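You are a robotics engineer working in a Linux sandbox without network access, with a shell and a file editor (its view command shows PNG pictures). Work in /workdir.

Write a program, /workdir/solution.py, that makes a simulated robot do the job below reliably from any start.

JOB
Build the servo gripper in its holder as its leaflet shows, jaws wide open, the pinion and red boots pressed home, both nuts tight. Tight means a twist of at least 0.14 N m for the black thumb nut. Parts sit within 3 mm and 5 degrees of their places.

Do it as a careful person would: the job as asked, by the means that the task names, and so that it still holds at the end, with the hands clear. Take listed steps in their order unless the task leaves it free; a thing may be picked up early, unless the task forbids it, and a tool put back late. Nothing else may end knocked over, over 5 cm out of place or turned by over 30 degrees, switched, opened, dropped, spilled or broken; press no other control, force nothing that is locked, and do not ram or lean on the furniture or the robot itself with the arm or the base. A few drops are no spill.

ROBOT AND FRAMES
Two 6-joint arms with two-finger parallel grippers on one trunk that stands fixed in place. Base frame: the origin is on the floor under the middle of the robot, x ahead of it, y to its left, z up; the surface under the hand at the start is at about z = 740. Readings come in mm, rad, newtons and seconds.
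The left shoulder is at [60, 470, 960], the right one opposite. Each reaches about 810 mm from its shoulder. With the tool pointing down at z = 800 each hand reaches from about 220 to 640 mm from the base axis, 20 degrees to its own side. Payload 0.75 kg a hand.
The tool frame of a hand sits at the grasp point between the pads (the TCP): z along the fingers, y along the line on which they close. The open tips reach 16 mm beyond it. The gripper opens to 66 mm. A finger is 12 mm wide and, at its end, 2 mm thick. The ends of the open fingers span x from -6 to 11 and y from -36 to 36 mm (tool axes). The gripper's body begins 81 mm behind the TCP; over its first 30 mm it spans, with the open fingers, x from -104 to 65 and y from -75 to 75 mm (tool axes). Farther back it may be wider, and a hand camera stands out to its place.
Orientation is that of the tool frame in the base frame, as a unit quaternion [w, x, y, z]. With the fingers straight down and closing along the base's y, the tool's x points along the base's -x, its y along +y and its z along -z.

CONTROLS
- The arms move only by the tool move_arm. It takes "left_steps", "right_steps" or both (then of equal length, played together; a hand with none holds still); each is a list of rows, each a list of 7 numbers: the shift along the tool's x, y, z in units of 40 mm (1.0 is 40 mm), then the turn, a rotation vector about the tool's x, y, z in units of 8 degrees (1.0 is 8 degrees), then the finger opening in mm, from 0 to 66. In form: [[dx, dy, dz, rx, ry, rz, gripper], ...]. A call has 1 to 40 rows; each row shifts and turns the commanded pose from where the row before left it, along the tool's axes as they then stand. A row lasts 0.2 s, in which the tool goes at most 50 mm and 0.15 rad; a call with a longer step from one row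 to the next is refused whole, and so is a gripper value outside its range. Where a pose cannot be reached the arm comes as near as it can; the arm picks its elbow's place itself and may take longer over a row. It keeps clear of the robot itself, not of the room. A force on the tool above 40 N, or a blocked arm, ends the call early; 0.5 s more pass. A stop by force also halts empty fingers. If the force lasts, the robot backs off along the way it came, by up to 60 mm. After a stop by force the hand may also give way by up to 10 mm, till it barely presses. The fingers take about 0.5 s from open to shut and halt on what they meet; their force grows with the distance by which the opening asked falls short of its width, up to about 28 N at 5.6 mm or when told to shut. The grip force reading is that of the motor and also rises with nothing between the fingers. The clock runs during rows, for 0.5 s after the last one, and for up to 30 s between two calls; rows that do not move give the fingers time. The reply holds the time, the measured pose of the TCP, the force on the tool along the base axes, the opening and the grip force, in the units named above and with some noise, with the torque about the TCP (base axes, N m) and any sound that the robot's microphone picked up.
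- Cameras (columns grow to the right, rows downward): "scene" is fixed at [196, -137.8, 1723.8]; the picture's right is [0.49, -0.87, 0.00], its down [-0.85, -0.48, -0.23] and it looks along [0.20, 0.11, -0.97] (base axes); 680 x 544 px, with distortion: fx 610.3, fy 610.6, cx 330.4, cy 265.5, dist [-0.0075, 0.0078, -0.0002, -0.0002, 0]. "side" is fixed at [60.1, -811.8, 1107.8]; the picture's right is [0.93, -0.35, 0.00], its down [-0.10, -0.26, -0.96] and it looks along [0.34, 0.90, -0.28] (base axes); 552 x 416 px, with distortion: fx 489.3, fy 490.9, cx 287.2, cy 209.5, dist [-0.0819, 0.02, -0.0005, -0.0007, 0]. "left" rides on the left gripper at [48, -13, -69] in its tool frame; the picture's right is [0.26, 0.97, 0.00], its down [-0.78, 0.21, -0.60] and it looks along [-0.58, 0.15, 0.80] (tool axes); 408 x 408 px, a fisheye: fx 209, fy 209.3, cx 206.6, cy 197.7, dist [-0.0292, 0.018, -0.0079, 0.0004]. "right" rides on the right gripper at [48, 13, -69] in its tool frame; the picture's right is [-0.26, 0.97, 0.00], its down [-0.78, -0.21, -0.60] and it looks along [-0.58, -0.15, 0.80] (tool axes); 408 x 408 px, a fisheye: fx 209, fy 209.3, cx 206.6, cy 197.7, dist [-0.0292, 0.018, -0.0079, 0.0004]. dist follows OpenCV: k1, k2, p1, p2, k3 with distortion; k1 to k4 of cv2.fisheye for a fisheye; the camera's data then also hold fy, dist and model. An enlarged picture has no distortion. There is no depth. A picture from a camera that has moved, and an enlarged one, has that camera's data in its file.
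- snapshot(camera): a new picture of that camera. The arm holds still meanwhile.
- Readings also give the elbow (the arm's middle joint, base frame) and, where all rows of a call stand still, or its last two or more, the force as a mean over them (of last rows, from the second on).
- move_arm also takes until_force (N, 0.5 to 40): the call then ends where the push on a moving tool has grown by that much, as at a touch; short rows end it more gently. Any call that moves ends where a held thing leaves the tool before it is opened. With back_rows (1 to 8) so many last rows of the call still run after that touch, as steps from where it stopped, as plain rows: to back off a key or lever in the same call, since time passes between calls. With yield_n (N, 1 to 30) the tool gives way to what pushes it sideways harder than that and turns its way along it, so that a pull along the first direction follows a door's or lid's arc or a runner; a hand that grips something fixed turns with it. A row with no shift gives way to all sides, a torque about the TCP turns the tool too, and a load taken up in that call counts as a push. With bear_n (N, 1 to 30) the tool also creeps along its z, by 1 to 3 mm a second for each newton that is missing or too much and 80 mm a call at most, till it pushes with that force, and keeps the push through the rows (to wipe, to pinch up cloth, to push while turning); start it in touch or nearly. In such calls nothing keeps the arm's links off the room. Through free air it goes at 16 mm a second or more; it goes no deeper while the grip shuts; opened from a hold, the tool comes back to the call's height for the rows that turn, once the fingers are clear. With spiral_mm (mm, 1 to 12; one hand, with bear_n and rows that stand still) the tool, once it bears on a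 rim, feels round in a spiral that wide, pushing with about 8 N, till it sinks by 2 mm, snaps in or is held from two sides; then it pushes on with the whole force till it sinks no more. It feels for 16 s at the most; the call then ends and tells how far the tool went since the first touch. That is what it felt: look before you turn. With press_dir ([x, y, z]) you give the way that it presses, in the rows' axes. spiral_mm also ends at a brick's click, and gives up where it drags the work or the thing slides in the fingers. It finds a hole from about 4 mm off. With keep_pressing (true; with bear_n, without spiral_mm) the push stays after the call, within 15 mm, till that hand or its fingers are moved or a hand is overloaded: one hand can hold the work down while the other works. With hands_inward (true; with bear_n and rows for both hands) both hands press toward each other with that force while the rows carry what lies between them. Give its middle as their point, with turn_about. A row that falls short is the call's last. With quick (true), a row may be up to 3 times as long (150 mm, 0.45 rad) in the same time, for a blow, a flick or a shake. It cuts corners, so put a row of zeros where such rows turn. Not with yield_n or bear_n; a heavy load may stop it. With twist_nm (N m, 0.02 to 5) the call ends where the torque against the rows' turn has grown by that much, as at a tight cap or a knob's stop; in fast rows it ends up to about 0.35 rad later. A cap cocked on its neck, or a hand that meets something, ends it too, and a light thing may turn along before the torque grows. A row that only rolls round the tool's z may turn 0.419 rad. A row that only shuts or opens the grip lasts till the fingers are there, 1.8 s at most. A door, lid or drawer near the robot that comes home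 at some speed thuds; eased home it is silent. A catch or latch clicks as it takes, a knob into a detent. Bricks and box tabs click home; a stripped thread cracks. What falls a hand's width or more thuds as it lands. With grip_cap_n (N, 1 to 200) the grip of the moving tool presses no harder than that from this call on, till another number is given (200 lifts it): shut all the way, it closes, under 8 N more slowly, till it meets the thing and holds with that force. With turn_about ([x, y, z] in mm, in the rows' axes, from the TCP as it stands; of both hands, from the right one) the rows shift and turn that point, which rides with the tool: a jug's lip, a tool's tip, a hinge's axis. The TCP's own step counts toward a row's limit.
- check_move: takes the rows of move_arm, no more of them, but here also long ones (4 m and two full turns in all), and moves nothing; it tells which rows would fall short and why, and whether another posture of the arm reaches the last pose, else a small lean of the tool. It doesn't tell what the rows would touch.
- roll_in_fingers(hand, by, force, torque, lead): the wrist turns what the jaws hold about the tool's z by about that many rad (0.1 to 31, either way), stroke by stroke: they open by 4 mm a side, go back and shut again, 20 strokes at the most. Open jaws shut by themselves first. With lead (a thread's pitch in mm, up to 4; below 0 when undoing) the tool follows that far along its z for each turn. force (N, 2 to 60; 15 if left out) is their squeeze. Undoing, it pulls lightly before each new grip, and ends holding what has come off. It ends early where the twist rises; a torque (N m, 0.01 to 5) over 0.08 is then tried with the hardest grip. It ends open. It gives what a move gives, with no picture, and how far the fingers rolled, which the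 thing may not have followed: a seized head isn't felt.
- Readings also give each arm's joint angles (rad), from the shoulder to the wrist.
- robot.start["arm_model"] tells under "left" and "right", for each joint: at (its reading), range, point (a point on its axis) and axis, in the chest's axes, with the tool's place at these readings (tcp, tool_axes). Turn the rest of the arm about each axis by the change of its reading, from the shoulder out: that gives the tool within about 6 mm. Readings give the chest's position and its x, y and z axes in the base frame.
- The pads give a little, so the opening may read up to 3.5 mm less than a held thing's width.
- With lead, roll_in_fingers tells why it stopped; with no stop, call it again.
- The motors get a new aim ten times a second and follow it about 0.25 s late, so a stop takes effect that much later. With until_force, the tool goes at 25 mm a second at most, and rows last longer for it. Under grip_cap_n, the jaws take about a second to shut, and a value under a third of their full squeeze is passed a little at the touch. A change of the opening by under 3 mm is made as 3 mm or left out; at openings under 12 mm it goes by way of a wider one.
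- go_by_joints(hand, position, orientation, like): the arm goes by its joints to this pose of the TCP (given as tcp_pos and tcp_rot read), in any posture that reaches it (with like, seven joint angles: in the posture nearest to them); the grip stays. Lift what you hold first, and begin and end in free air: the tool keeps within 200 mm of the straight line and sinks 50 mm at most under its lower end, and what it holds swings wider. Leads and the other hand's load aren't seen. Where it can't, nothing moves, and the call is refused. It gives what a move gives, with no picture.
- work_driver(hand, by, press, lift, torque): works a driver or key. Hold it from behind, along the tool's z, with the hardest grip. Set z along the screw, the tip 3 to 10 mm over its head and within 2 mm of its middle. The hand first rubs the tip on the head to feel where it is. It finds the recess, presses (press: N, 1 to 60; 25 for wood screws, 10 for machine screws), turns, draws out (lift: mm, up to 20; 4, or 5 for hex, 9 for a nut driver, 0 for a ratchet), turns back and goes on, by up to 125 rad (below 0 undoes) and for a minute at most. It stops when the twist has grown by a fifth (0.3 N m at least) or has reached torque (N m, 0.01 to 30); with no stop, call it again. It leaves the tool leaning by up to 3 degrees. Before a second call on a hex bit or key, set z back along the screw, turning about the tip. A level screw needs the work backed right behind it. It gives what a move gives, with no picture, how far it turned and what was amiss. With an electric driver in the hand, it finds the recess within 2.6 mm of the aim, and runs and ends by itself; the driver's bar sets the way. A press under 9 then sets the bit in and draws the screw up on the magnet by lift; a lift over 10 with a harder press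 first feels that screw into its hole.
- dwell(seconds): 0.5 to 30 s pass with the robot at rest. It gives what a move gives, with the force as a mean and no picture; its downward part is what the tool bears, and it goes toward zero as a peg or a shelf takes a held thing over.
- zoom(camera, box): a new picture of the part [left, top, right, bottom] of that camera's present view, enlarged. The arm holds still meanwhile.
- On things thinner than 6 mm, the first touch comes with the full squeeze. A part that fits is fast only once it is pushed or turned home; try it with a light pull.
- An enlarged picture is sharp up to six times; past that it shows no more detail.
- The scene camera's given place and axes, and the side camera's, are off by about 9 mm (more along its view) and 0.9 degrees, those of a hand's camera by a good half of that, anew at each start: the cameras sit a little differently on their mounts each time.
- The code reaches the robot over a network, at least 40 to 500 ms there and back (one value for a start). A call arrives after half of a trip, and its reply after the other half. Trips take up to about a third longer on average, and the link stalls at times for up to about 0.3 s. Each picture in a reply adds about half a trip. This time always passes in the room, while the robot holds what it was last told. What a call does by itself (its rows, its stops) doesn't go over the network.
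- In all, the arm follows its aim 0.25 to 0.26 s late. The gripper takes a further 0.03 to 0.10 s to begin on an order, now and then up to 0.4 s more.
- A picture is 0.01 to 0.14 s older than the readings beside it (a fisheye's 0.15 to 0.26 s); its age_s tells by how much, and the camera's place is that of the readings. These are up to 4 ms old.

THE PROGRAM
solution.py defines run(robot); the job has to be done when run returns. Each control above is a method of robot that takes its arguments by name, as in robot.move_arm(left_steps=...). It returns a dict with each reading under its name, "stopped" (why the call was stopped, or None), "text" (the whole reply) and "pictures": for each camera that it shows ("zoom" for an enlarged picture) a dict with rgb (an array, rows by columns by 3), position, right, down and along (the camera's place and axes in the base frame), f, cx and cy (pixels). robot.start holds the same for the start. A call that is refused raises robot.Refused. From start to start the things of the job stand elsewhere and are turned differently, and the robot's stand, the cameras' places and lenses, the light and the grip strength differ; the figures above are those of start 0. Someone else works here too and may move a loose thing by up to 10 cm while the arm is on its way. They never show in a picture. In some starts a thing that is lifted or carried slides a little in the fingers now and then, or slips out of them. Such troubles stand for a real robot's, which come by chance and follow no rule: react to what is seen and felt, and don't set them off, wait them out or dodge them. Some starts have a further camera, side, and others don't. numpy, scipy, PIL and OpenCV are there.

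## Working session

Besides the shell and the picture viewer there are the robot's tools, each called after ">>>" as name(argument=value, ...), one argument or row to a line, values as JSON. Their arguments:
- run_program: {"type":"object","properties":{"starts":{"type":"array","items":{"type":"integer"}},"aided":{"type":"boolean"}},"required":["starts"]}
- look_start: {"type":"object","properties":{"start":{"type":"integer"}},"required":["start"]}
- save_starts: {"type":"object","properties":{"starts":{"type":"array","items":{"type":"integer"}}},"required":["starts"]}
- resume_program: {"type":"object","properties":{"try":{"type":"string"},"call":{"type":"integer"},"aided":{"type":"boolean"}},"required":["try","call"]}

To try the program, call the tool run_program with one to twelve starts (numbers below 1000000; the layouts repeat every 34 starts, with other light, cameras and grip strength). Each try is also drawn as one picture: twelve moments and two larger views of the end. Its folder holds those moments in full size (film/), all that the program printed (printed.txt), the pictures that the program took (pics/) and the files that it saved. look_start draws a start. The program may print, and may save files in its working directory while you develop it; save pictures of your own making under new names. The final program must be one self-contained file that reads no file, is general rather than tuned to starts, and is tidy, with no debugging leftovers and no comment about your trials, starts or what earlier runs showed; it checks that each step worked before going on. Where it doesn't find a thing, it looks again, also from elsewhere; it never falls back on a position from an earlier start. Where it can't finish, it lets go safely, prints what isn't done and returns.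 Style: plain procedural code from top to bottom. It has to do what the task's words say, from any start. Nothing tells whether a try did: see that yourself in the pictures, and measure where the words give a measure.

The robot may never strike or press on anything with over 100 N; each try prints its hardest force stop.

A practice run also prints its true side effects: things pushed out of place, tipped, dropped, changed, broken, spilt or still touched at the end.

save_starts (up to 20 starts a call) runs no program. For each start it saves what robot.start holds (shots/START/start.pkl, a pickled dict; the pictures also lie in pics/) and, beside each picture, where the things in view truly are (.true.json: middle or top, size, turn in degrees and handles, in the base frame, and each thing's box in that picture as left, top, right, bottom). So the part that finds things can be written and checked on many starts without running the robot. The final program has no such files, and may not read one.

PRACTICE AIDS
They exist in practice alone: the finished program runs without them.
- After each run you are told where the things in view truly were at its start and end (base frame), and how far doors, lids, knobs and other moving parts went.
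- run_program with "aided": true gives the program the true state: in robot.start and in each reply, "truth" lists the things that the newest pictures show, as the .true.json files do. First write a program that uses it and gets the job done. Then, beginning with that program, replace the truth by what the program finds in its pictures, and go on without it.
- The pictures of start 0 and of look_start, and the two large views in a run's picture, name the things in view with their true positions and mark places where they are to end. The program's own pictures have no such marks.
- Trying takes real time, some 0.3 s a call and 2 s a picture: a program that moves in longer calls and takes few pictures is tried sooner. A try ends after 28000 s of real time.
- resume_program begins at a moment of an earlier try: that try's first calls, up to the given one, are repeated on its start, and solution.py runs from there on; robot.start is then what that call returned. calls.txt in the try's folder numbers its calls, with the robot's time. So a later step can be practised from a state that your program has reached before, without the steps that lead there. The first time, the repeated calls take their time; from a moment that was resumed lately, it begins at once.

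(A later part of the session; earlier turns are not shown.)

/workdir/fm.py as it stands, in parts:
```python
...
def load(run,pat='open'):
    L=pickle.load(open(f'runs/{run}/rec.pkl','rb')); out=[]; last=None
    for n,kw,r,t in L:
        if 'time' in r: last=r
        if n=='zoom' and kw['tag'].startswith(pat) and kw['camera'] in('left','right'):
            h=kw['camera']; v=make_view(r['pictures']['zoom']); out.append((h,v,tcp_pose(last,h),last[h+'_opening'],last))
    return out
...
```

```bash
cd /workdir; cat src/k_steps.py src/l_nuts.py; cat ed.py mont.py fake.py
```

```text
# ---------------------------------------------------------------------------
# Building in
# ---------------------------------------------------------------------------

SEATS = [("servo", shift(10, 0, 7.7)), ("plate", shift(0, 0, 45)), ("pinion", shift(0, 0, 45.5)),
         ("rack", shift(39.6, 0, 49)), ("rack", turn_z(np.pi) @ shift(39.6, 0, 49)), ("cover", shift(0, 0, 57)),
         ("nut", shift(0, STUD_Y, 65)), ("nut", shift(0, -STUD_Y, 65)),
         ("boot", shift(39.6, 0, 78.6)), ("boot", shift(-39.6, 0, 78.6))]
PRESSED = ("pinion", "boot")
OFFSETS = [(0, 0), (0, 0), (0.8, 0), (-0.8, 0), (0, 0.8), (0, -0.8), (1.1, 1.1), (-1.1, -1.1), (1.1, -1.1), (-1.1, 1.1)]

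# For each kind: how truly it has to be aimed in mm, and how far from its middle that still counts.
FITS = {"servo": (0.3, 20), "plate": (0.25, 33), "pinion": (0.25, 12), "rack": (0.3, 35), "cover": (0.25, 33),
        "nut": (0.25, 0), "boot": (0.5, 10)}


def over_seat(work, arm, seat, height):
    return carrying_to(arm, lifted(holder_pose(work) @ seat, height))


def seat_miss(work, arm, seat):
    """How the held part lies against its seat, along the holder's axes."""
    pose = inverse(holder_pose(work)) @ true_tool(work, arm) @ arm["in hand"]
    return np.concatenate([pose[:3, 3] - seat[:3, 3], to_six(pose @ inverse(seat))[3:]])


def bring_over(work, arm, seat):
    """Bring the held part close over its seat. Gives the seat, turned as the hand needs it."""
    kind, pose = arm["holds"]["kind"], holder_pose(work) @ seat
    angles = stroke_range(work, arm, pose, arm["grasp"]) if kind == "nut" else []
    pose = pose @ turn_z(angles[len(angles) // 4]) if len(angles) else turned_to_suit(work, arm, pose)
    seat = inverse(holder_pose(work)) @ pose
    travel(work, arm, over_seat(work, arm, seat, ENTRY[kind] + 22))
    look_in_hand(work, arm, 2.5, 4)
    look_at_housing(work, arm["hand"])
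    sink(work, arm, over_seat(work, arm, seat, ENTRY[kind]), (11,), arm["in hand"][:3, 3])
    look_in_hand(work, arm, 0.6, 1)
    look_at_housing(work, arm["hand"])
    return seat


def peck(work, arm, seat, offset):
    """One try to get the held part started in its seat, so far off the seat's axis. Tells whether it went in."""
    kind, point = arm["holds"]["kind"], arm["in hand"][:3, 3]
    pose = over_seat(work, arm, shift(*offset, 0) @ seat, ENTRY[kind])
    take_aim(work, arm, pose, point, *FITS[kind])
    arm["bound"] = True
    for depth in (3.5, 6.0, None):
        if depth:
            swing_by(work, arm, miss(work, arm, pose, point)[0][2] - depth, point)
        else:
            rub(work, arm, pose, point, FITS[kind][1])
        note("peck", offset, depth, six(from_six(seat_miss(work, arm, lifted(seat, ENTRY[kind])))), arm["force"].round())  #D
        if miss(work, arm, pose, point)[0][2] > (3.3 if kind == "pinion" else 4.2):
            return True
    return kind == "nut"


def slide_down(work, arm, seat):
    """Lower a part that has gone in for as far as it slides. Gives its height over the seat."""
    kind, point = arm["holds"]["kind"], arm["in hand"][:3, 3]
    height, stalls = seat_miss(work, arm, seat)[2], 0
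    while height > 0.3 and stalls < 3:
        before = height
        nudge(work, arm, over_seat(work, arm, seat, max(height - 6, -3.5)), point)
        height = seat_miss(work, arm, seat)[2]
        note("slid", six(from_six(seat_miss(work, arm, seat))), arm["force"].round())  #D
        if before - height < 1.5 and height < 2.5:
            break
        if before - height < 1.5:
            rub(work, arm, over_seat(work, arm, seat, 0), point, FITS[kind][1], 4.0)
            height, stalls = seat_miss(work, arm, seat)[2], stalls + 1
            note("rubbed", six(from_six(seat_miss(work, arm, seat))), arm["force"].round())  #D
    return height


def lower_in(work, arm, seat):
    """Get the held part into its seat. Tells whether it went down far enough."""
    kind, point = arm["holds"]["kind"], arm["in hand"][:3, 3]
    for offset in OFFSETS:
        sink(work, arm, over_seat(work, arm, seat, ENTRY[kind]), (5,), point)
        entered = peck(work, arm, seat, offset)
        housing_touched(work)
        peek(work, "peck")  #D
        if entered:
            look_in_hand(work, arm, 0.6, 1.5)
            look_at_housing(work, arm["hand"])
            if kind == "nut" or slide_down(work, arm, seat) < (8 if kind == "boot" else 3):
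                return True
        ease_off(work, arm)
        height = seat_miss(work, arm, seat)[2]
        for up in np.arange(height + 6, ENTRY[kind], 6):
            nudge(work, arm, over_seat(work, arm, seat, up), point)
        swing_by(work, arm, ENTRY[kind] + 5 - seat_miss(work, arm, seat)[2], point)
        arm["bound"] = False
        look_in_hand(work, arm, 1.0, 3)
        look_at_housing(work, arm["hand"])
    return False


def look_at_built(work, camera, part):
    """How a part that was built in lies against its seat, or None if it is not seen there."""
    shape, pose = SHAPES[part["kind"]], holder_pose(work) @ part["seat"]
    view = take_view(work, camera, apply(pose, shape["corners"]), 8)
    to_camera = inverse(true_camera(work, view))
    screens = hand_screens(work, view) + placed(to_camera @ holder_pose(work), built_bodies(work, but=part))
    fit = locate(view, [(shape, to_camera @ pose)], to_camera @ pose, spread([2, 1.2, 2], 2), screens, radius=5)
    note("built", part["kind"], "found %.2f n %d" % (fit["found"], fit["count"]), six(from_six(fit["six"])))  #D
    sketch(view, "built", [(shape, fit["motion"] @ to_camera @ pose)], screens)  #D
    return fit["six"] if fit["found"] > EDGES_NEEDED[part["kind"]] and fit["count"] > 20 else None


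def press_till_snap(work, arm, point, forces):
    """Press harder and harder till a snap is heard."""
    for newtons in forces:
        if "snap" in work["heard"] or press_down(work, arm, newtons, point):
            break
        note("pressed", newtons, apply(inverse(holder_pose(work)) @ true_tool(work, arm), point).round(1), arm["force"], repr(work["heard"]))  #D
    return "snap" in work["heard"]


def push_home(work, part):
    """Press a part that stands on its seat home with the shut fingertips."""
    top = holder_pose(work) @ part["seat"] @ shift(0, 0, SHAPES[part["kind"]]["high"][2])
    bodies = obstacles(work, but=part)
    own = (SHAPES[part["kind"]], lifted(holder_pose(work) @ part["seat"], -2))
    choices = [(posture_cost(arm, pose) + grasp["cost"], arm, pose) for arm in work["arms"].values()
               for grasp in grasps_in(np.eye(4), [(0, 0, 0, a, 0, 0) for a in range(0, 360, 20)], np.arange(0, 51, 10))
               for pose in [top @ grasp["pose"]]]
    choices.sort(key=lambda choice: choice[0])
    _, arm, pose = min([(cost + crowding_cost(work, bodies, own, pose, 0), arm, pose) for cost, arm, pose in choices[:40]], key=lambda choice: choice[0])
    make_room(work, arm)
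    travel(work, arm, lifted(pose, 30), 0)
    look_at_housing(work, arm["hand"])
    sink(work, arm, pose, (16, 8))
    arm["bound"] = True
    sink(work, arm, pose, (2, -2))
    home = press_till_snap(work, arm, TIP, (10, 15, 20, 24, 28, 31))
    peek(work, "pushed")  #D
    ease_off(work, arm)
    arm["bound"] = False
    glide(work, arm, within_reach(arm, lifted(pose, 35)), 8.0)
    return home


def fetch(work, kind, seat):
    """Get a part of that kind into a hand that can build it in. Gives the arm, or None."""
    for _ in range(7):
        parts = [part for part in work["parts"] if part["kind"] == kind and part["state"] == "loose" and part["pose"] is not None]
        plans = [(plan(work, part, holder_pose(work) @ seat), part) for part in parts]
        plans = [(*choice, part) for choice, part in plans if choice]
        if not plans:
            survey(work)
            continue
        _, arm, grasp, spot, part = min(plans, key=lambda choice: choice[0])
        if not pick_up(work, arm, part, grasp):
            note("PICK FAILED", kind, truth(kind))  #D
            if arm["holds"]:
                raise Slipped
            survey(work)
        elif spot is None:
            return arm
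        else:
            set_down(work, arm, spot)
    return None


def build_in(work, kind, seat):
    """One step of the leaflet. Tells whether the part is in its seat."""
    arm = fetch(work, kind, seat)
    if arm is None:
        return False
    part = arm["holds"]
    seat = bring_over(work, arm, seat)
    work["heard"] = ""
    if not lower_in(work, arm, seat @ shift(-1.2 * (kind == "rack"), 0, 0)):
        return False
    if kind == "rack":
        for beyond in (1.5, 3.5):
            nudge(work, arm, over_seat(work, arm, seat @ shift(beyond, 0, 0), -1), arm["in hand"][:3, 3])
            note("opened out", six(from_six(seat_miss(work, arm, seat))), arm["force"].round())  #D
    if kind in PRESSED:
        press_till_snap(work, arm, arm["in hand"][:3, 3], (8, 12, 16))
        look_in_hand(work, arm, 2, 3)
        note("after press", six(from_six(seat_miss(work, arm, seat))))  #D
    if kind == "nut":
        start_thread(work, arm, seat)
    let_go(work, arm)
    part.update(state="built", seat=seat)
    look_at_housing(work, arm["hand"])
    look_at_built(work, arm["hand"], part)
    peek(work, "let go")  #D
    if kind in PRESSED and "snap" not in work["heard"]:
        return push_home(work, part)
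    return tighten(work, part) if kind == "nut" else True


# ---------------------------------------------------------------------------
# Running a nut down. The studs lie too far off for a hand that points straight
# down, so the leaning hand swings about the stud's axis, stroke by stroke.
# ---------------------------------------------------------------------------

PITCH, THREAD, STROKE_STEP, STROKE_GAP = 1.0, 7.0, 7.5 * DEG, 4.5


def stroke_runs(work, arm, pose, grasp, count):
    """Of so many clockwise steps of a nut's pose, the unbroken runs over which the grasp works."""
    bodies, runs, last = obstacles(work), [[]], None
    for angle in -np.arange(count) * STROKE_STEP:
        tool = pose @ turn_z(angle) @ grasp["pose"]
        works = posture_cost(arm, tool) < 6 and crowding_cost(
            work, bodies, (SHAPES["nut"], pose), tool, grasp["width"] + 2 * STROKE_GAP) < 6
        joints = joints_for(arm, tool) if works else None
        if not works or last is not None and np.abs(joints - last).max() > 0.35:
            runs.append([])
        if works:
            runs[-1].append(angle)
        last = joints
    return runs


def stroke_range(work, arm, pose, grasp):
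    return np.array(max(stroke_runs(work, arm, pose, grasp, 96), key=len))


def best_stroke(work, pose):
    """The arm, the grasp and the turns for the widest strokes."""
    grasps = grasps_in(np.eye(4), HOLDS["nut"], np.arange(0, 61, 10))
    choices = [(arm, grasp, stroke_range(work, arm, pose, grasp)) for arm in work["arms"].values() for grasp in grasps]
    note([(a["hand"][0], round(np.arccos(-g["pose"][2, 2]) / DEG), len(r) * 7.5) for a, g, r in choices if len(r)])  #D
    return max(choices, key=lambda choice: min(len(choice[2]), 30) - 3 * choice[1]["cost"])


def stroke_path(arm, pose, grasp, angles):
    """Joint angles for the hand to follow the nut through these turns, down its thread."""
    return np.array([reachable_joints(arm, lifted(pose, (angle - angles[0]) * PITCH / (2 * np.pi)) @ turn_z(angle) @ grasp["pose"])
                     for angle in angles])


def start_thread(work, arm, seat):
    """Turn the nut that has just been set on its stud as far as the hand goes."""
    pose = holder_pose(work) @ lifted(seat, seat_miss(work, arm, seat)[2] - 3)
    angles = np.array(stroke_runs(work, arm, lifted(pose, 3), arm["grasp"], 30)[0] or [0, -STROKE_STEP])
    note("start thread", angles[[0, -1]] / DEG, truth("nut"))  #D
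    follow(work, arm, stroke_path(arm, pose, {"pose": inverse(arm["in hand"])}, angles))
    note("started", arm["force"].round(), arm["torque"], truth("nut"))  #D


def tighten(work, part):
    seat = part["seat"]
    arm, grasp, angles = best_stroke(work, holder_pose(work) @ seat)
    angles = angles[max(len(angles) - 24, 0) // 2:][:24]
    note(arm["hand"], describe(grasp), angles[[0, -1]] / DEG)  #D
    make_room(work, arm)
    height, opening = THREAD - 0.5, grasp["width"] + 2 * STROKE_GAP

    def start():
        return holder_pose(work) @ lifted(seat, height) @ turn_z(angles[0]) @ grasp["pose"]

    def mine():
        return min(truth("nut"), key=lambda t: np.linalg.norm(np.array(t[0]) - (holder_pose(work) @ seat)[:3, 3]))

    travel(work, arm, lifted(start(), 25), opening)
    look_at_housing(work, arm["hand"])
    sink(work, arm, start(), (12, 4, 0))
    stuck = 0
    for stroke in range(60):
        for _ in range(3):
            offset = miss(work, arm, start())[0]
            if np.abs(offset).max() < 1.6:
                break
            nudge(work, arm, start())
        arm["bound"] = True
        width = set_grip(work, arm, 0, 2)
        pose = holder_pose(work) @ lifted(seat, height - miss(work, arm, start())[0][2] - 1.5)
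        path = stroke_path(arm, pose, grasp, angles)
        before = mine()
        pieces = np.array_split(path[1:], 1 if height > 1.6 else len(path) // 3)
        for piece in pieces:
            follow(work, arm, piece)
            nut = (holder_pose(work) @ seat)[:3, 3]
            twist = arm["torque"][2] + np.cross(tool_pose(arm, true_joints(work, arm))[:3, 3] - nut, arm["force"])[2] / 1000
            note("turn", stroke, width, "h %.1f" % height, miss(work, arm, tool_pose(arm, piece[-1]))[0].round(1), (miss(work, arm, tool_pose(arm, piece[-1]))[1] / DEG).round(1), arm["force"].round(), arm["torque"], "tw %.3f" % twist, mine(), arm["opening"])  #D
        turned = wrap((before[1] - mine()[1]) * DEG - 1.5) + 1.5
        height = max(height - (angles[0] - angles[-1]) * PITCH / (2 * np.pi), 0)
        set_grip(work, arm, opening)
        arm["bound"] = False
        stuck += turned < 0.5 * (angles[0] - angles[-1])
        if stuck >= 2:
            break
        follow(work, arm, stroke_path(arm, holder_pose(work) @ lifted(seat, height), grasp, angles)[-2::-1])
        note("back", miss(work, arm, start())[0].round(1), arm["force"].round())  #D
    glide(work, arm, within_reach(arm, lifted(true_tool(work, arm), 30)), 6.0)
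    peek(work, "tightened")  #D
    return True
def edit(f,*pairs):
    p='/workdir/'+f; s=open(p).read()
    for a,b in pairs:
        if isinstance(a,tuple): i=s.index(a[0]); j=s.index(a[1],i) if a[1] else len(s); s=s[:i]+b+s[j:]
        else: assert a in s,(f,a); s=s.replace(a,b)
    open(p,'w').write(s)
import sys, cv2, numpy as np
def mont(ims, cols, out, w=None):
    ims=[cv2.imread(i) if isinstance(i,str) else i for i in ims]
    if w: ims=[cv2.resize(i,(w,int(round(i.shape[0]*w/i.shape[1]))),interpolation=cv2.INTER_AREA if w<i.shape[1] else cv2.INTER_CUBIC) for i in ims]
    H=max(i.shape[0] for i in ims); W=max(i.shape[1] for i in ims)
    rows=(len(ims)+cols-1)//cols
    o=np.zeros((rows*H,cols*W,3),np.uint8)
    for k,i in enumerate(ims):
        o[k//cols*H:k//cols*H+i.shape[0],k%cols*W:k%cols*W+i.shape[1]]=i
    cv2.imwrite(out,o)
if __name__=='__main__':
    mont(sys.argv[4:],int(sys.argv[2]),sys.argv[1],int(sys.argv[3]))
# dry run against a kinematic stand-in, to catch slips of the pen before a real try
from base import *
import base,sys
class Fake:
    class Refused(Exception): pass
    def __init__(s,n):
        s.start=Still(n).start; s.T=all_truth(n); s.start['truth']=s.T; w=start_work(s); s.arms=w['arms']; s.t=0; s.lens=w['lenses']
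        s.q={h:a['joints'].copy() for h,a in s.arms.items()}; s.cmd={h:tool_pose(a,a['joints']) for h,a in s.arms.items()}; s.g={h:66. for h in HANDS}
    def reply(s):
        r=dict(time=s.t,heard='snap',stopped=None,text='time',truth=s.T,pictures={})
        for h,a in s.arms.items():
            T=tool_pose(a,s.q[h]); v=to_six(T)[3:]; an=np.linalg.norm(v)
            r.update({h+'_tcp_pos':T[:3,3],h+'_tcp_rot':[np.cos(an/2),*(unit(v)*np.sin(an/2))],h+'_joint angles':np.insert(s.q[h],2,0),h+'_opening':s.g[h],h+'_wrist_force':[0,0,0],h+'_torque':[0,0,0],h+'_grasp_force':0})
        return r
    def move_arm(s,**kw):
        for h,a in s.arms.items():
            for row in kw.get(h+'_steps',[]):
                st=np.array(row[:6])*[40,40,40,8*DEG,8*DEG,8*DEG]
                assert np.linalg.norm(st[:3])<=50 and (np.linalg.norm(st[3:])<=.15 or np.linalg.norm(st[3:5])<1e-6),st
                s.cmd[h]=s.cmd[h]@from_six(st); q=joints_for(a,s.cmd[h]); s.t+=.2
                if q is None: print('UNREACHABLE'); continue
                q=s.q[h]+wrap(q-s.q[h]); 
                if np.any(q<a['limits'][:,0]) or np.any(q>a['limits'][:,1]): print('LIMIT',q)
                d=q-s.q[h]; s.q[h]=s.q[h]+np.sign(d)*np.maximum(abs(d)-FRICTION_BAND,0)
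                s.g[h]=max(row[6],getattr(s,'width',0))
        s.t+=.7; return s.reply()
    def snapshot(s,**kw): return s.reply()
    dwell=snapshot
    def zoom(s,camera,box):
        T=tool_pose(s.arms[camera],s.q[camera])@s.arms[camera]['mount'] if camera in HANDS else s.lens[camera]['pose']
        assert box[2]>box[0] and box[3]>box[1]
        return dict(text='',pictures={'zoom':dict(rgb=np.zeros((408,408,3),np.uint8),position=T[:3,3],right=T[:3,0],down=T[:3,1],along=T[:3,2],f=200,cx=204,cy=204)})
if __name__=='__main__':
    import solution
    F=Fake(int(sys.argv[1]))
    base.locate=lambda *a,**k: dict(motion=np.eye(4),six=np.zeros(6),found=1,count=100,information=np.eye(6))
    base.sketch=lambda *a,**k: None
    base.find_holder=lambda w: survey_truth(dict(w,parts=[]),F.T) or True
    def sv(w):
        W=dict(w,parts=[]); survey_truth(W,F.T); w['fixtures']=W['fixtures']; w['mat room']=np.full((300,420),50.)
        for p in w['parts']:
            q=[q for q in W['parts'] if q['kind']==p['kind']][0]; W['parts']=[x for x in W['parts'] if x is not q]
            if p['state']=='loose' and p['pose'] is None: p['pose']=q['pose']
    base.survey=sv; solution.survey=sv; solution.find_holder=base.find_holder
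    op=base.pick_up
    def pk(work,arm,part,grasp): F.width=grasp['width']-1; return op(work,arm,part,grasp)
    base.pick_up=pk
    os.makedirs('/tmp/fake',exist_ok=True); os.chdir('/tmp/fake'); solution.run(F)
```

```bash
cd /workdir; ls runs | tail -12; ls runs/026_start0/dbg | sed -n 1,200p | awk -F_ '$1>=130 && $1<=200' | tr '\n' ' '; grep -v TEXT runs/026_start0/log.txt | awk '$1>=125 && $1<=200' | cut -c1-170 | head -90
```

```text
023_start3
023_start6
024_start3
025_start0
025_start14
025_start3
025_start9
026_start0
026_start1
026_start14
026_start3
026_start9
0130_055_refine.jpg 0131_056_built.jpg 0132_057_peek_let_go.jpg 0135_058_refine.jpg 0136_059_refine.jpg 0141_060_refine.jpg 0144_061_in_hand.jpg 0147_062_in_hand.jpg 0148_063_refine.jpg 0150_064_in_hand.jpg 0151_065_refine.jpg 0162_066_peek_peck.jpg 0165_067_in_hand.jpg 0166_068_refine.jpg 0172_069_peek_peck.jpg 0175_070_in_hand.jpg 0176_071_refine.jpg 0188_072_peek_peck.jpg 0191_073_in_hand.jpg 0192_074_refine.jpg 125 208 slid [0.4 0.1 0.4 -0.6 0.7 -0.4] [-11. 11. 7.]
127 210 opened [-0. 0.3 -0. ] [7. -6. -0.]
128 212 drawn off [2.8 -1.6 6.9] [3. -3. -7.]
130 214 refine left found 0.62 n 638 surprise 0.6 [0.6 0.2 0.6 -0. -0. -0.4]
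131 214 built plate found 0.64 n 1184 [-0. 0.1 -0.4 0.3 -0.2 -0. ]
132 214 STEP plate True [([485.0, -55.0, 792.0], -90.0, 0, [785.0, 798.0])] [([485.0, -55.0, 778.0], -90.0, 0, [744.0, 813.0])]
132 214 CHECKPOINT done plate cpu 26
132 214 plan pinion seat 0.1 direct 0.1 best 0.1 right at [0. 0. 17.] z [0.26 0. -0.97] x [-0.97 0. -0.26] None
135 224 refine right found 0.61 n 126 surprise 6.0 [-2.2 0.8 1.2 0.1 0.4 -14.9]
135 224 part pinion [-1.5 0.4 0. ] -14.8 z 0.6
136 224 refine right found 0.59 n 126 surprise 0.9 [0.3 0.1 0.5 -0.1 0.2 -0.1]
136 224 part pinion [0.4 0.1 0. ] -0.1 z 0.3
138 230 sink 14 [-1.4 -0.9 -0.9] [-0.2 -0.1 -0.1] [-4. -4. 3.]
139 231 sink 5 [-0.2 -1.3 -0.8] [-0.1 -0.6 -0.1] [-4. -4. 3.]
140 232 sink 0 [-0.9 -1.7 -1.9] [-0.2 -0.3 0.2] [-2. -2. 5.]
141 232 refine right found 0.57 n 122 surprise 1.3 [-0.1 0.3 0.5 0.2 0.3 -0. ]
141 232 part pinion [0.1 -0.1 0. ] 0.0 z 0.3
142 234 gripped 10.9 12 [([393.0, -152.0, 753.0], -138.0, 1, [740.0, 765.0])]
142 234 slip [0.3 -1. 0.8 -0.2 -0.4 -0.1]
144 236 in hand found 0.51 n 78 [0.7 0.5 -1.2 -0.9 0.8 -0.8]
147 241 in hand found 0.58 n 79 [0.2 0. -0.2 0. 0. -0. ]
148 241 refine right found 0.54 n 587 surprise 1.4 [-0.4 0.9 1. 0.1 0. 0.1]
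149 244 sink 11 [2.2 2.1 3. ] [1.1 -0.8 0. ] [-5. -6. 2.]
150 244 in hand found 0.58 n 79 [-0. 0. -0. 0. 0.1 0. ]
151 244 refine right found 0.54 n 531 surprise 0.6 [0.1 -0.1 0.3 -0. -0. -0. ]
152 246 sink 5 [-2.1 0.8 -0.2] [0.8 0.2 0.5] [1. 0. 3.]
152 246  aim [-1.17 1.83] [0.8 0.2 0.5] h 5.2
153 247  aim [0.6 -0.22] [0.4 -0.3 -0. ] h 4.3
154 248  aim [0.19 -1.35] [0.1 -0.2 0.4] h 4.2
155 249  aim [1.68 1.18] [0.6 -0.7 0.5] h 3.9
156 250  aim [-0.29 -0.73] [0.2 -0.2 -0.1] h 4.3
157 251  aim [-0.5 -0.39] [0.3 -0.2 -0.1] h 4.3
158 252  aim [-0.31 -0.27] [0.3 -0.3 0. ] h 3.9
159 254 peck (0, 0) 3.5 [0.3 0.3 0.7 -0.6 -0.5 -0.4] [-11. -11. 6.]
160 255 peck (0, 0) 6.0 [0.1 0.6 0.6 -0.6 -0.5 -0.3] [2. 2. 9.]
161 261 peck (0, 0) None [0.1 1.3 -0.1 -0.8 -0.6 -0.2] [-10. -9. 5.]
165 264 in hand found 0.57 n 78 [0.3 -0.1 -0. 0.3 5.6 -0.3]
166 264 refine right found 0.53 n 547 surprise 2.8 [0.5 -0.6 -0.8 -0.1 -0.1 0.1]
167 267 sink 5 [-2.2 -0. -0.5] [-0. -0.1 0.4] [13. 15. -5.]
167 267  aim [-1.14 1.08] [-0. -0.1 0.4] h 5.5
168 268  aim [0.18 -0.25] [0.1 0.1 -0.3] h 4.0
169 269 peck (0, 0) 3.5 [-0.2 0. 1. 0. -0.3 0.1] [2. 0. 5.]
170 271 peck (0, 0) 6.0 [-0.5 0.3 0.9 0.1 -0.2 0.2] [-5. -4. 6.]
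171 276 peck (0, 0) None [0.7 -3. -3.1 -0.6 -0.4 0. ] [-8. -6. 2.]
175 279 in hand found 0.58 n 80 [-0.1 0. -0.3 -0.4 -0.3 -0.7]
176 279 refine right found 0.57 n 558 surprise 0.5 [0.6 -0.4 -0.5 -0.1 -0.1 -0. ]
177 282 sink 5 [0.6 -2. -1.8] [-1.1 0.5 0.1] [-8. -6. 2.]
177 282  aim [1.87 -1.46] [-1.1 0.5 0.1] h 6.8
178 283  aim [-0.09 0.47] [-0.4 0.6 0. ] h 2.8
179 284  aim [-1.06 0.84] [-0.7 0.6 0.7] h 2.9
180 285  aim [-1.54 1.04] [-0.4 0.8 0.1] h 3.1
181 286  aim [-1.67 0.33] [-0.6 0.9 -0.1] h 3.2
182 287  aim [2.15 -0.89] [-0.7 -0. -0.5] h 0.9
183 288  aim [0.32 0.58] [-0.7 0.8 -0.4] h 6.7
184 289  aim [-0.12 0.24] [-0.8 1. -0.5] h 7.7
185 290 peck (0.8, 0) 3.5 [-0.4 2.1 1.6 0.9 0.8 0.1] [-9. -12. 5.]
186 292 peck (0.8, 0) 6.0 [-0.7 2.3 1.6 1. 0.8 0.2] [-0. -0. 7.]
187 298 peck (0.8, 0) None [0.8 0.6 1.3 0.5 0.3 -0.4] [-9. -10. 5.]
191 300 in hand found 0.55 n 77 [0.2 -0. -0.1 0.3 4.1 -0.2]
192 300 refine right found 0.57 n 561 surprise 0.7 [-0.3 0.2 0.4 -0. 0. -0. ]
193 303 sink 5 [1.1 0. -0.1] [1.7 -2.1 0.5] [-6. -7. 2.]
193 303  aim [2.09 1.9 ] [1.7 -2.1 0.5] h 5.3
194 304  aim [0.03 -0.1 ] [1.1 -1.6 0.4] h 6.0
195 305  aim [-0.2 -0.38] [1. -1.5 0.4] h 6.0
196 306  aim [-0.79 -0.15] [1.2 -1.4 0.1] h 6.0
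197 307  aim [-0.37 0.46] [1.1 -1.5 0.9] h 5.9
198 308  aim [-0.03 0.95] [1.1 -1.7 1.3] h 5.6
199 309  aim [-0.09 0.48] [1.1 -1.6 1. ] h 6.0
200 310  aim [0.2 -0.68] [0.6 -1.8 1.5] h 5.6
```

View /workdir/start0/pics/000_scene.png

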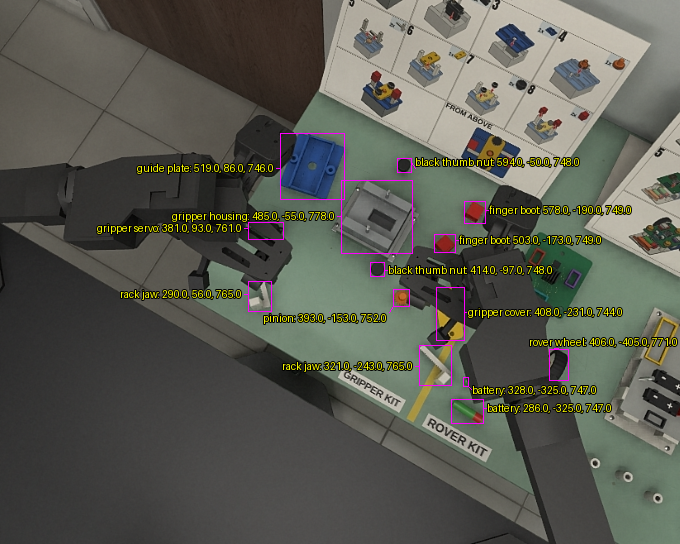

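```bash
cd /workdir; d=runs/026_start0/dbg; python3 mont.py v/a.png 3 520 $d/0141_060_refine.jpg $d/0150_064_in_hand.jpg $d/0151_065_refine.jpg $d/0162_066_peek_peck.jpg $d/0165_067_in_hand.jpg $d/0172_069_peek_peck.jpg
```

```text
(no output)
```

View /workdir/v/a.png

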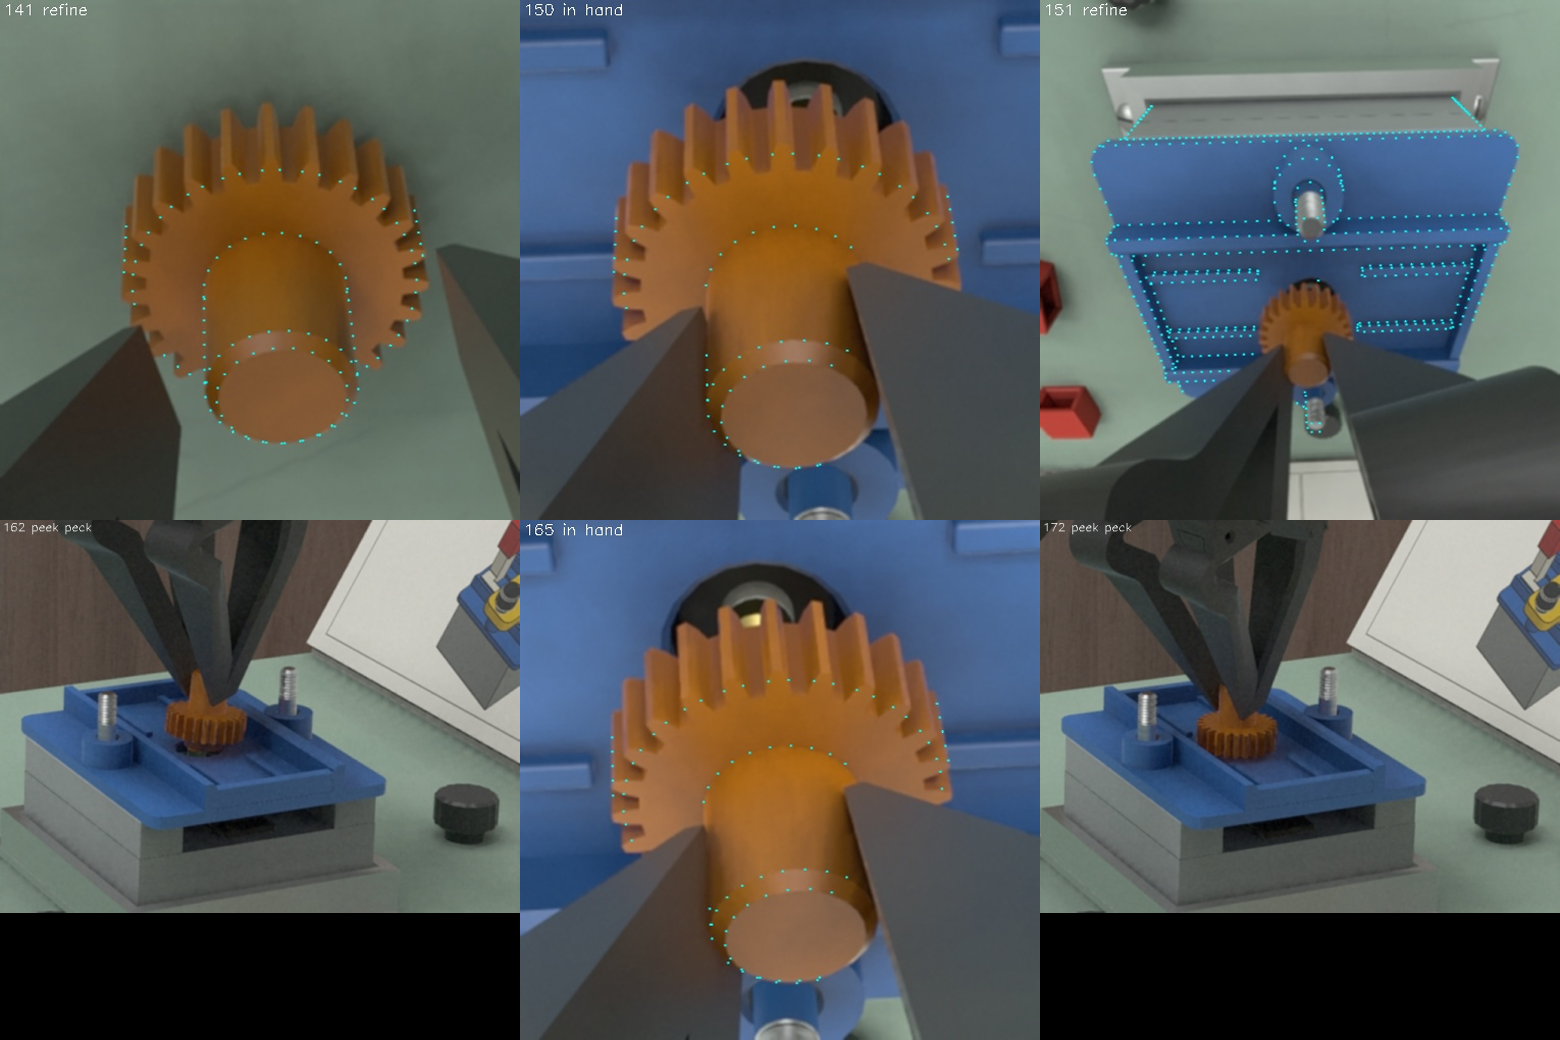

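```bash
cd /workdir; cat > t25.py <<'E'
import pickle,sys
C=pickle.load(open(f'runs/{sys.argv[1]}/rec.pkl','rb'))
name=sys.argv[2]
last=None
for i,(n,kw,r) in enumerate(C):
    if int(sys.argv[3])<=i<=int(sys.argv[4]):
        T=[(t['centre'],t['yaw'],t['tilt'],t['foot_top_z']) for t in r.get('truth',[]) if name in t['name']]
        if T and T!=last: print(i,n,T); last=T
E
python3 t25.py 026_start0 pinion 150 330; python3 - <<'E'
import pickle
C=pickle.load(open('/workdir/runs/026_start0/rec.pkl','rb'))
print([t for t in C[0][2]['truth'] if t['name'] in('pinion','gripper servo')])
print(C[171][2]['text'])
E
grep -v TEXT runs/026_start0/log.txt | grep peck | awk '$1>=150' | cut -c1-120
```

```text
150 zoom [([485.0, -57.0, 809.0], -105.0, 1, [797.0, 822.0])]
152 move_arm [([489.0, -56.0, 807.0], -106.0, 1, [794.0, 820.0])]
153 move_arm [([487.0, -54.0, 807.0], -105.0, 1, [794.0, 819.0])]
154 move_arm [([488.0, -53.0, 807.0], -106.0, 1, [794.0, 819.0])]
155 move_arm [([486.0, -55.0, 806.0], -106.0, 0, [794.0, 819.0])]
156 move_arm [([488.0, -54.0, 807.0], -105.0, 1, [794.0, 819.0])]
158 move_arm [([488.0, -54.0, 806.0], -105.0, 1, [793.0, 819.0])]
159 move_arm [([487.0, -55.0, 803.0], -106.0, 0, [790.0, 816.0])]
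160 move_arm [([488.0, -55.0, 803.0], -106.0, 0, [790.0, 816.0])]
161 move_arm [([487.0, -56.0, 803.0], -105.0, 6, [789.0, 817.0])]
163 move_arm [([488.0, -55.0, 805.0], -105.0, 6, [790.0, 819.0])]
164 move_arm [([488.0, -55.0, 806.0], -105.0, 6, [792.0, 820.0])]
165 zoom [([488.0, -54.0, 806.0], -105.0, 6, [792.0, 820.0])]
167 move_arm [([488.0, -56.0, 807.0], -106.0, 1, [795.0, 820.0])]
168 move_arm [([487.0, -55.0, 806.0], -105.0, 1, [793.0, 819.0])]
169 move_arm [([486.0, -55.0, 803.0], -105.0, 1, [790.0, 816.0])]
170 move_arm [([487.0, -55.0, 803.0], -105.0, 1, [790.0, 816.0])]
171 move_arm [([484.0, -56.0, 799.0], -104.0, 0, [787.0, 812.0])]
173 move_arm [([484.0, -56.0, 799.0], -104.0, 0, [786.0, 812.0])]
174 move_arm [([485.0, -55.0, 809.0], -105.0, 1, [796.0, 822.0])]
175 zoom [([485.0, -55.0, 810.0], -105.0, 1, [797.0, 822.0])]
176 zoom [([485.0, -55.0, 810.0], -105.0, 1, [797.0, 823.0])]
177 move_arm [([485.0, -54.0, 808.0], -105.0, 2, [795.0, 821.0])]
178 move_arm [([487.0, -57.0, 804.0], -105.0, 1, [791.0, 817.0])]
179 move_arm [([488.0, -57.0, 804.0], -106.0, 1, [791.0, 817.0])]
180 move_arm [([488.0, -57.0, 804.0], -105.0, 1, [792.0, 817.0])]
182 move_arm [([484.0, -56.0, 802.0], -105.0, 1, [790.0, 815.0])]
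183 move_arm [([487.0, -56.0, 808.0], -105.0, 1, [795.0, 821.0])]
184 move_arm [([488.0, -56.0, 809.0], -105.0, 2, [796.0, 822.0])]
185 move_arm [([488.0, -56.0, 803.0], -105.0, 1, [790.0, 816.0])]
186 move_arm [([488.0, -55.0, 803.0], -105.0, 1, [790.0, 816.0])]
187 move_arm [([486.0, -57.0, 803.0], -105.0, 3, [790.0, 816.0])]
189 move_arm [([487.0, -57.0, 803.0], -106.0, 3, [790.0, 816.0])]
190 move_arm [([488.0, -56.0, 808.0], -106.0, 2, [794.0, 821.0])]
191 zoom [([488.0, -56.0, 808.0], -106.0, 2, [795.0, 821.0])]
193 move_arm [([486.0, -56.0, 807.0], -106.0, 2, [794.0, 820.0])]
194 move_arm [([488.0, -53.0, 808.0], -105.0, 1, [795.0, 821.0])]
196 move_arm [([489.0, -53.0, 808.0], -105.0, 1, [795.0, 821.0])]
197 move_arm [([488.0, -54.0, 808.0], -106.0, 1, [795.0, 821.0])]
198 move_arm [([488.0, -55.0, 807.0], -106.0, 1, [795.0, 820.0])]
199 move_arm [([488.0, -54.0, 808.0], -106.0, 1, [795.0, 820.0])]
200 move_arm [([488.0, -53.0, 807.0], -107.0, 1, [795.0, 820.0])]
201 move_arm [([488.0, -52.0, 808.0], -105.0, 1, [795.0, 821.0])]
202 move_arm [([487.0, -54.0, 807.0], -105.0, 2, [794.0, 820.0])]
203 move_arm [([488.0, -54.0, 807.0], -106.0, 1, [794.0, 820.0])]
205 move_arm [([489.0, -54.0, 807.0], -106.0, 1, [795.0, 820.0])]
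206 move_arm [([489.0, -54.0, 803.0], -106.0, 1, [790.0, 816.0])]
207 move_arm [([489.0, -54.0, 803.0], -106.0, 2, [790.0, 816.0])]
208 move_arm [([488.0, -56.0, 803.0], -105.0, 6, [788.0, 817.0])]
210 move_arm [([488.0, -56.0, 803.0], -105.0, 6, [789.0, 817.0])]
211 move_arm [([488.0, -55.0, 806.0], -105.0, 6, [792.0, 820.0])]
212 zoom [([489.0, -55.0, 806.0], -105.0, 6, [792.0, 821.0])]
213 zoom [([489.0, -55.0, 807.0], -105.0, 6, [793.0, 821.0])]
214 move_arm [([488.0, -57.0, 808.0], -105.0, 1, [795.0, 820.0])]
215 move_arm [([488.0, -55.0, 806.0], -105.0, 1, [793.0, 819.0])]
216 move_arm [([488.0, -55.0, 805.0], -105.0, 1, [793.0, 818.0])]
217 move_arm [([488.0, -56.0, 805.0], -105.0, 1, [792.0, 818.0])]
218 move_arm [([488.0, -56.0, 805.0], -105.0, 1, [793.0, 818.0])]
219 move_arm [([488.0, -56.0, 806.0], -106.0, 1, [793.0, 818.0])]
220 move_arm [([489.0, -54.0, 806.0], -106.0, 2, [793.0, 819.0])]
221 move_arm [([488.0, -55.0, 805.0], -105.0, 1, [792.0, 818.0])]
222 move_arm [([487.0, -56.0, 803.0], -105.0, 1, [790.0, 816.0])]
224 move_arm [([488.0, -55.0, 803.0], -105.0, 0, [790.0, 816.0])]
227 move_arm [([487.0, -56.0, 803.0], -105.0, 1, [791.0, 816.0])]
228 zoom [([487.0, -56.0, 804.0], -105.0, 1, [791.0, 816.0])]
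229 zoom [([487.0, -56.0, 804.0], -105.0, 1, [791.0, 817.0])]
230 move_arm [([486.0, -56.0, 805.0], -105.0, 1, [793.0, 818.0])]
231 move_arm [([486.0, -55.0, 806.0], -105.0, 1, [793.0, 819.0])]
233 move_arm [([488.0, -54.0, 808.0], -105.0, 0, [795.0, 820.0])]
234 move_arm [([486.0, -54.0, 807.0], -105.0, 1, [794.0, 819.0])]
235 move_arm [([487.0, -55.0, 807.0], -106.0, 1, [795.0, 820.0])]
236 move_arm [([485.0, -56.0, 802.0], -106.0, 1, [789.0, 815.0])]
237 move_arm [([484.0, -56.0, 799.0], -105.0, 1, [786.0, 812.0])]
238 move_arm [([485.0, -54.0, 799.0], -104.0, 1, [786.0, 812.0])]
241 move_arm [([486.0, -53.0, 805.0], -104.0, 1, [792.0, 818.0])]
243 zoom [([486.0, -53.0, 805.0], -104.0, 1, [793.0, 818.0])]
244 move_arm [([487.0, -55.0, 808.0], -105.0, 1, [795.0, 821.0])]
245 move_arm [([488.0, -56.0, 805.0], -106.0, 1, [793.0, 818.0])]
246 move_arm [([488.0, -56.0, 805.0], -106.0, 0, [793.0, 818.0])]
247 move_arm [([488.0, -55.0, 805.0], -105.0, 1, [792.0, 818.0])]
248 move_arm [([489.0, -55.0, 806.0], -105.0, 1, [793.0, 818.0])]
249 move_arm [([489.0, -56.0, 805.0], -106.0, 0, [793.0, 818.0])]
250 move_arm [([488.0, -57.0, 804.0], -106.0, 1, [792.0, 817.0])]
251 move_arm [([488.0, -57.0, 805.0], -106.0, 1, [792.0, 817.0])]
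252 move_arm [([490.0, -54.0, 806.0], -106.0, 0, [793.0, 818.0])]
253 move_arm [([489.0, -56.0, 805.0], -106.0, 1, [792.0, 818.0])]
254 move_arm [([487.0, -56.0, 804.0], -105.0, 1, [791.0, 817.0])]
255 move_arm [([488.0, -55.0, 805.0], -106.0, 1, [792.0, 817.0])]
256 move_arm [([489.0, -56.0, 805.0], -104.0, 1, [792.0, 818.0])]
257 move_arm [([489.0, -55.0, 803.0], -104.0, 2, [790.0, 816.0])]
259 move_arm [([489.0, -55.0, 803.0], -105.0, 2, [790.0, 816.0])]
261 move_arm [([489.0, -54.0, 803.0], -105.0, 2, [790.0, 816.0])]
262 move_arm [([489.0, -53.0, 806.0], -105.0, 1, [793.0, 819.0])]
265 move_arm [([488.0, -55.0, 806.0], -105.0, 2, [793.0, 819.0])]
266 move_arm [([486.0, -53.0, 806.0], -106.0, 1, [793.0, 819.0])]
267 move_arm [([487.0, -52.0, 808.0], -106.0, 1, [795.0, 820.0])]
268 move_arm [([487.0, -53.0, 808.0], -106.0, 1, [795.0, 821.0])]
269 move_arm [([488.0, -52.0, 808.0], -106.0, 1, [796.0, 821.0])]
270 move_arm [([487.0, -52.0, 808.0], -105.0, 1, [795.0, 821.0])]
271 move_arm [([486.0, -53.0, 808.0], -106.0, 1, [795.0, 821.0])]
272 move_arm [([487.0, -52.0, 809.0], -106.0, 1, [796.0, 821.0])]
273 move_arm [([487.0, -53.0, 806.0], -106.0, 1, [794.0, 819.0])]
274 move_arm [([487.0, -54.0, 805.0], -106.0, 1, [792.0, 818.0])]
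275 move_arm [([486.0, -54.0, 805.0], -107.0, 1, [792.0, 817.0])]
276 move_arm [([486.0, -54.0, 804.0], -107.0, 1, [792.0, 817.0])]
277 move_arm [([485.0, -56.0, 799.0], -107.0, 1, [786.0, 812.0])]
278 move_arm [([485.0, -55.0, 799.0], -107.0, 1, [786.0, 812.0])]
279 move_arm [([486.0, -53.0, 799.0], -106.0, 2, [786.0, 812.0])]
281 move_arm [([486.0, -54.0, 799.0], -106.0, 2, [786.0, 812.0])]
282 move_arm [([487.0, -53.0, 804.0], -106.0, 1, [791.0, 817.0])]
283 zoom [([487.0, -53.0, 805.0], -106.0, 1, [792.0, 818.0])]
284 zoom [([487.0, -52.0, 805.0], -106.0, 1, [792.0, 818.0])]
285 move_arm [([487.0, -54.0, 805.0], -105.0, 2, [792.0, 818.0])]
286 move_arm [([487.0, -55.0, 805.0], -106.0, 2, [792.0, 818.0])]
287 move_arm [([487.0, -55.0, 806.0], -107.0, 2, [793.0, 819.0])]
288 move_arm [([488.0, -55.0, 806.0], -106.0, 2, [793.0, 819.0])]
289 move_arm [([487.0, -54.0, 807.0], -106.0, 2, [794.0, 819.0])]
290 move_arm [([487.0, -55.0, 807.0], -106.0, 2, [794.0, 820.0])]
291 move_arm [([487.0, -54.0, 807.0], -106.0, 2, [794.0, 820.0])]
293 move_arm [([487.0, -54.0, 808.0], -106.0, 2, [795.0, 821.0])]
294 move_arm [([488.0, -53.0, 809.0], -106.0, 2, [796.0, 821.0])]
295 move_arm [([486.0, -52.0, 807.0], -106.0, 2, [795.0, 820.0])]
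296 move_arm [([488.0, -55.0, 808.0], -106.0, 2, [795.0, 821.0])]
298 move_arm [([486.0, -55.0, 799.0], -106.0, 2, [786.0, 812.0])]
299 move_arm [([486.0, -55.0, 799.0], -106.0, 3, [786.0, 812.0])]
300 move_arm [([487.0, -54.0, 799.0], -105.0, 3, [786.0, 812.0])]
303 move_arm [([487.0, -53.0, 805.0], -105.0, 3, [791.0, 818.0])]
304 zoom [([487.0, -53.0, 805.0], -105.0, 3, [792.0, 818.0])]
305 zoom [([487.0, -53.0, 805.0], -105.0, 3, [792.0, 819.0])]
306 move_arm [([487.0, -54.0, 807.0], -105.0, 3, [794.0, 820.0])]
307 move_arm [([490.0, -52.0, 808.0], -105.0, 2, [795.0, 821.0])]
308 move_arm [([490.0, -52.0, 809.0], -106.0, 2, [796.0, 822.0])]
309 move_arm [([490.0, -51.0, 807.0], -105.0, 2, [794.0, 820.0])]
310 move_arm [([489.0, -51.0, 806.0], -105.0, 2, [793.0, 819.0])]
311 move_arm [([489.0, -53.0, 805.0], -105.0, 2, [792.0, 818.0])]
312 move_arm [([490.0, -52.0, 806.0], -106.0, 2, [793.0, 819.0])]
313 move_arm [([490.0, -52.0, 805.0], -106.0, 2, [792.0, 818.0])]
315 move_arm [([490.0, -53.0, 805.0], -106.0, 2, [792.0, 818.0])]
316 move_arm [([491.0, -52.0, 805.0], -106.0, 1, [792.0, 818.0])]
317 move_arm [([489.0, -53.0, 804.0], -106.0, 2, [791.0, 817.0])]
318 move_arm [([489.0, -51.0, 804.0], -105.0, 2, [791.0, 817.0])]
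319 move_arm [([489.0, -51.0, 803.0], -105.0, 2, [790.0, 816.0])]
320 move_arm [([490.0, -51.0, 803.0], -105.0, 3, [789.0, 816.0])]
321 move_arm [([489.0, -52.0, 803.0], -105.0, 7, [788.0, 817.0])]
323 move_arm [([490.0, -53.0, 803.0], -105.0, 7, [789.0, 817.0])]
324 move_arm [([491.0, -54.0, 803.0], -104.0, 7, [788.0, 817.0])]
325 zoom [([491.0, -53.0, 803.0], -104.0, 7, [788.0, 817.0])]
326 zoom [([491.0, -53.0, 803.0], -104.0, 7, [789.0, 818.0])]
[{'name': 'gripper servo', 'centre': [381.0, 93.0, 761.0], 'size': [54.0, 20.0, 42.0], 'yaw': -78.0, 'tilt': 0, 'foot_top_z': [740.0, 782.0]}, {'name': 'pinion', 'centre': [393.0, -153.0, 752.0], 'size': [23.0, 23.0, 25.0], 'yaw': -139.0, 'tilt': 0, 'foot_top_z': [740.0, 765.0]}]
time: 276.2
left_tcp_pos: [287.5, 472.7, 1033.0]
left_tcp_rot: [0.004, -0.032, 0.999, -0.012]
left_wrist_force: [0.6, -0.3, 0.3]
left_torque: [-0.02, 0.03, -0.04]
left_opening: 66.0
left_grasp_force: 0.0
left_joint angles: [-0.031, -0.438, 0.0, 2.089, 0.024, 1.482, 0.03]
left_elbow: [-12.9, 467.8, 1257.1]
right_tcp_pos: [483.0, -61.5, 819.0]
right_tcp_rot: [0.16, -0.078, 0.983, 0.034]
right_wrist_force: [-7.6, -6.5, 2.0]
right_torque: [0.08, -0.18, 0.05]
right_opening: 10.9
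right_grasp_force: 27.7
right_joint angles: [0.824, 0.798, 0.0, 1.18, -0.213, 0.89, 0.775]
right_elbow: [233.9, -282.0, 1127.0]
right joints allow a turn about the tool's z of: [2.269, -3.84]
chest position: [0.1, 0.0, 959.9]
chest axes: [[1.0, 0.0, 0.0], [0.0, 1.0, 0.0], [0.0, 0.0, 1.0]]
159 254 peck (0, 0) 3.5 [0.3 0.3 0.7 -0.6 -0.5 -0.4] [-11. -11. 6.]
160 255 peck (0, 0) 6.0 [0.1 0.6 0.6 -0.6 -0.5 -0.3] [2. 2. 9.]
161 261 peck (0, 0) None [0.1 1.3 -0.1 -0.8 -0.6 -0.2] [-10. -9. 5.]
169 269 peck (0, 0) 3.5 [-0.2 0. 1. 0. -0.3 0.1] [2. 0. 5.]
170 271 peck (0, 0) 6.0 [-0.5 0.3 0.9 0.1 -0.2 0.2] [-5. -4. 6.]
171 276 peck (0, 0) None [0.7 -3. -3.1 -0.6 -0.4 0. ] [-8. -6. 2.]
185 290 peck (0.8, 0) 3.5 [-0.4 2.1 1.6 0.9 0.8 0.1] [-9. -12. 5.]
186 292 peck (0.8, 0) 6.0 [-0.7 2.3 1.6 1. 0.8 0.2] [-0. -0. 7.]
187 298 peck (0.8, 0) None [0.8 0.6 1.3 0.5 0.3 -0.4] [-9. -10. 5.]
206 317 peck (-0.8, 0) 3.5 [-1.5 2. 1. -1.3 -1.4 -0.6] [-7. -8. 7.]
207 318 peck (-0.8, 0) 6.0 [-1.9 2.4 1. -1.3 -1.4 -0.5] [-10. -12. 8.]
208 324 peck (-0.8, 0) None [0.2 1.8 0.7 -1.8 -2.1 -0.8] [-5. -4. 6.]
222 338 peck (0, 0.8) 3.5 [0. 0.8 1.3 0.6 -0. -0.1] [-6. -7. 8.]
223 340 peck (0, 0.8) 6.0 [-0.2 1. 1.3 0.7 -0. 0.1] [-3. -3. 10.]
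224 345 peck (0, 0.8) None [-0.7 1.5 1.2 0.7 -0.2 0. ] [-1. -2. 8.]
236 357 peck (0, -0.8) 3.5 [0.4 -1.3 0.5 -1.1 -0.6 -0.7] [-3. -2. 5.]
237 359 peck (0, -0.8) 6.0 [0.3 -2.1 -2.7 -1.3 -1.1 -0.1] [-8. -8. 5.]
238 364 peck (0, -0.8) None [-1.3 -1. -3. -1. -1. 0.6] [-6. -6. 7.]
257 384 peck (1.1, 1.1) 3.5 [0.1 2.6 1.2 0. -1.7 1.2] [-7. -10. 8.]
258 385 peck (1.1, 1.1) 6.0 [-0.1 2.7 1.2 0.1 -1.7 1.1] [-6. -8. 9.]
259 391 peck (1.1, 1.1) None [-0.2 2.3 1.2 -0.1 -2. 0.5] [-5. -6. 6.]
277 409 peck (-1.1, -1.1) 3.5 [0.4 -2. -2.4 -1.2 -0.9 -2.4] [-8. -10. 4.]
278 410 peck (-1.1, -1.1) 6.0 [0.4 -1.8 -2.5 -1.2 -0.9 -2.4] [-4. -4. 7.]
279 416 peck (-1.1, -1.1) None [-1.6 -0.6 -2.9 -0.8 -1.3 -0.8] [-5. -4. 7.]
298 435 peck (1.1, -1.1) 3.5 [0.8 -2. -2.3 -2. -1.8 -0.8] [-2. -2. 4.]
299 437 peck (1.1, -1.1) 6.0 [0.9 -2.1 -2.4 -2. -1.9 -0.7] [-8. -10. 6.]
300 442 peck (1.1, -1.1) None [0. -1. -2.6 -2.1 -2.2 0.1] [-7. -7. 6.]
319 461 peck (-1.1, 1.1) 3.5 [-3. 1.6 1. -1.5 -1.4 -0.5] [-5. -4. 9.]
320 463 peck (-1.1, 1.1) 6.0 [-3.4 2.4 0.9 -1.3 -1.4 -0.2] [-6. -5. 12.]
321 469 peck (-1.1, 1.1) None [-2.1 2.7 0.5 -1.4 -2.6 0. ] [-9. -11. 8.]
```

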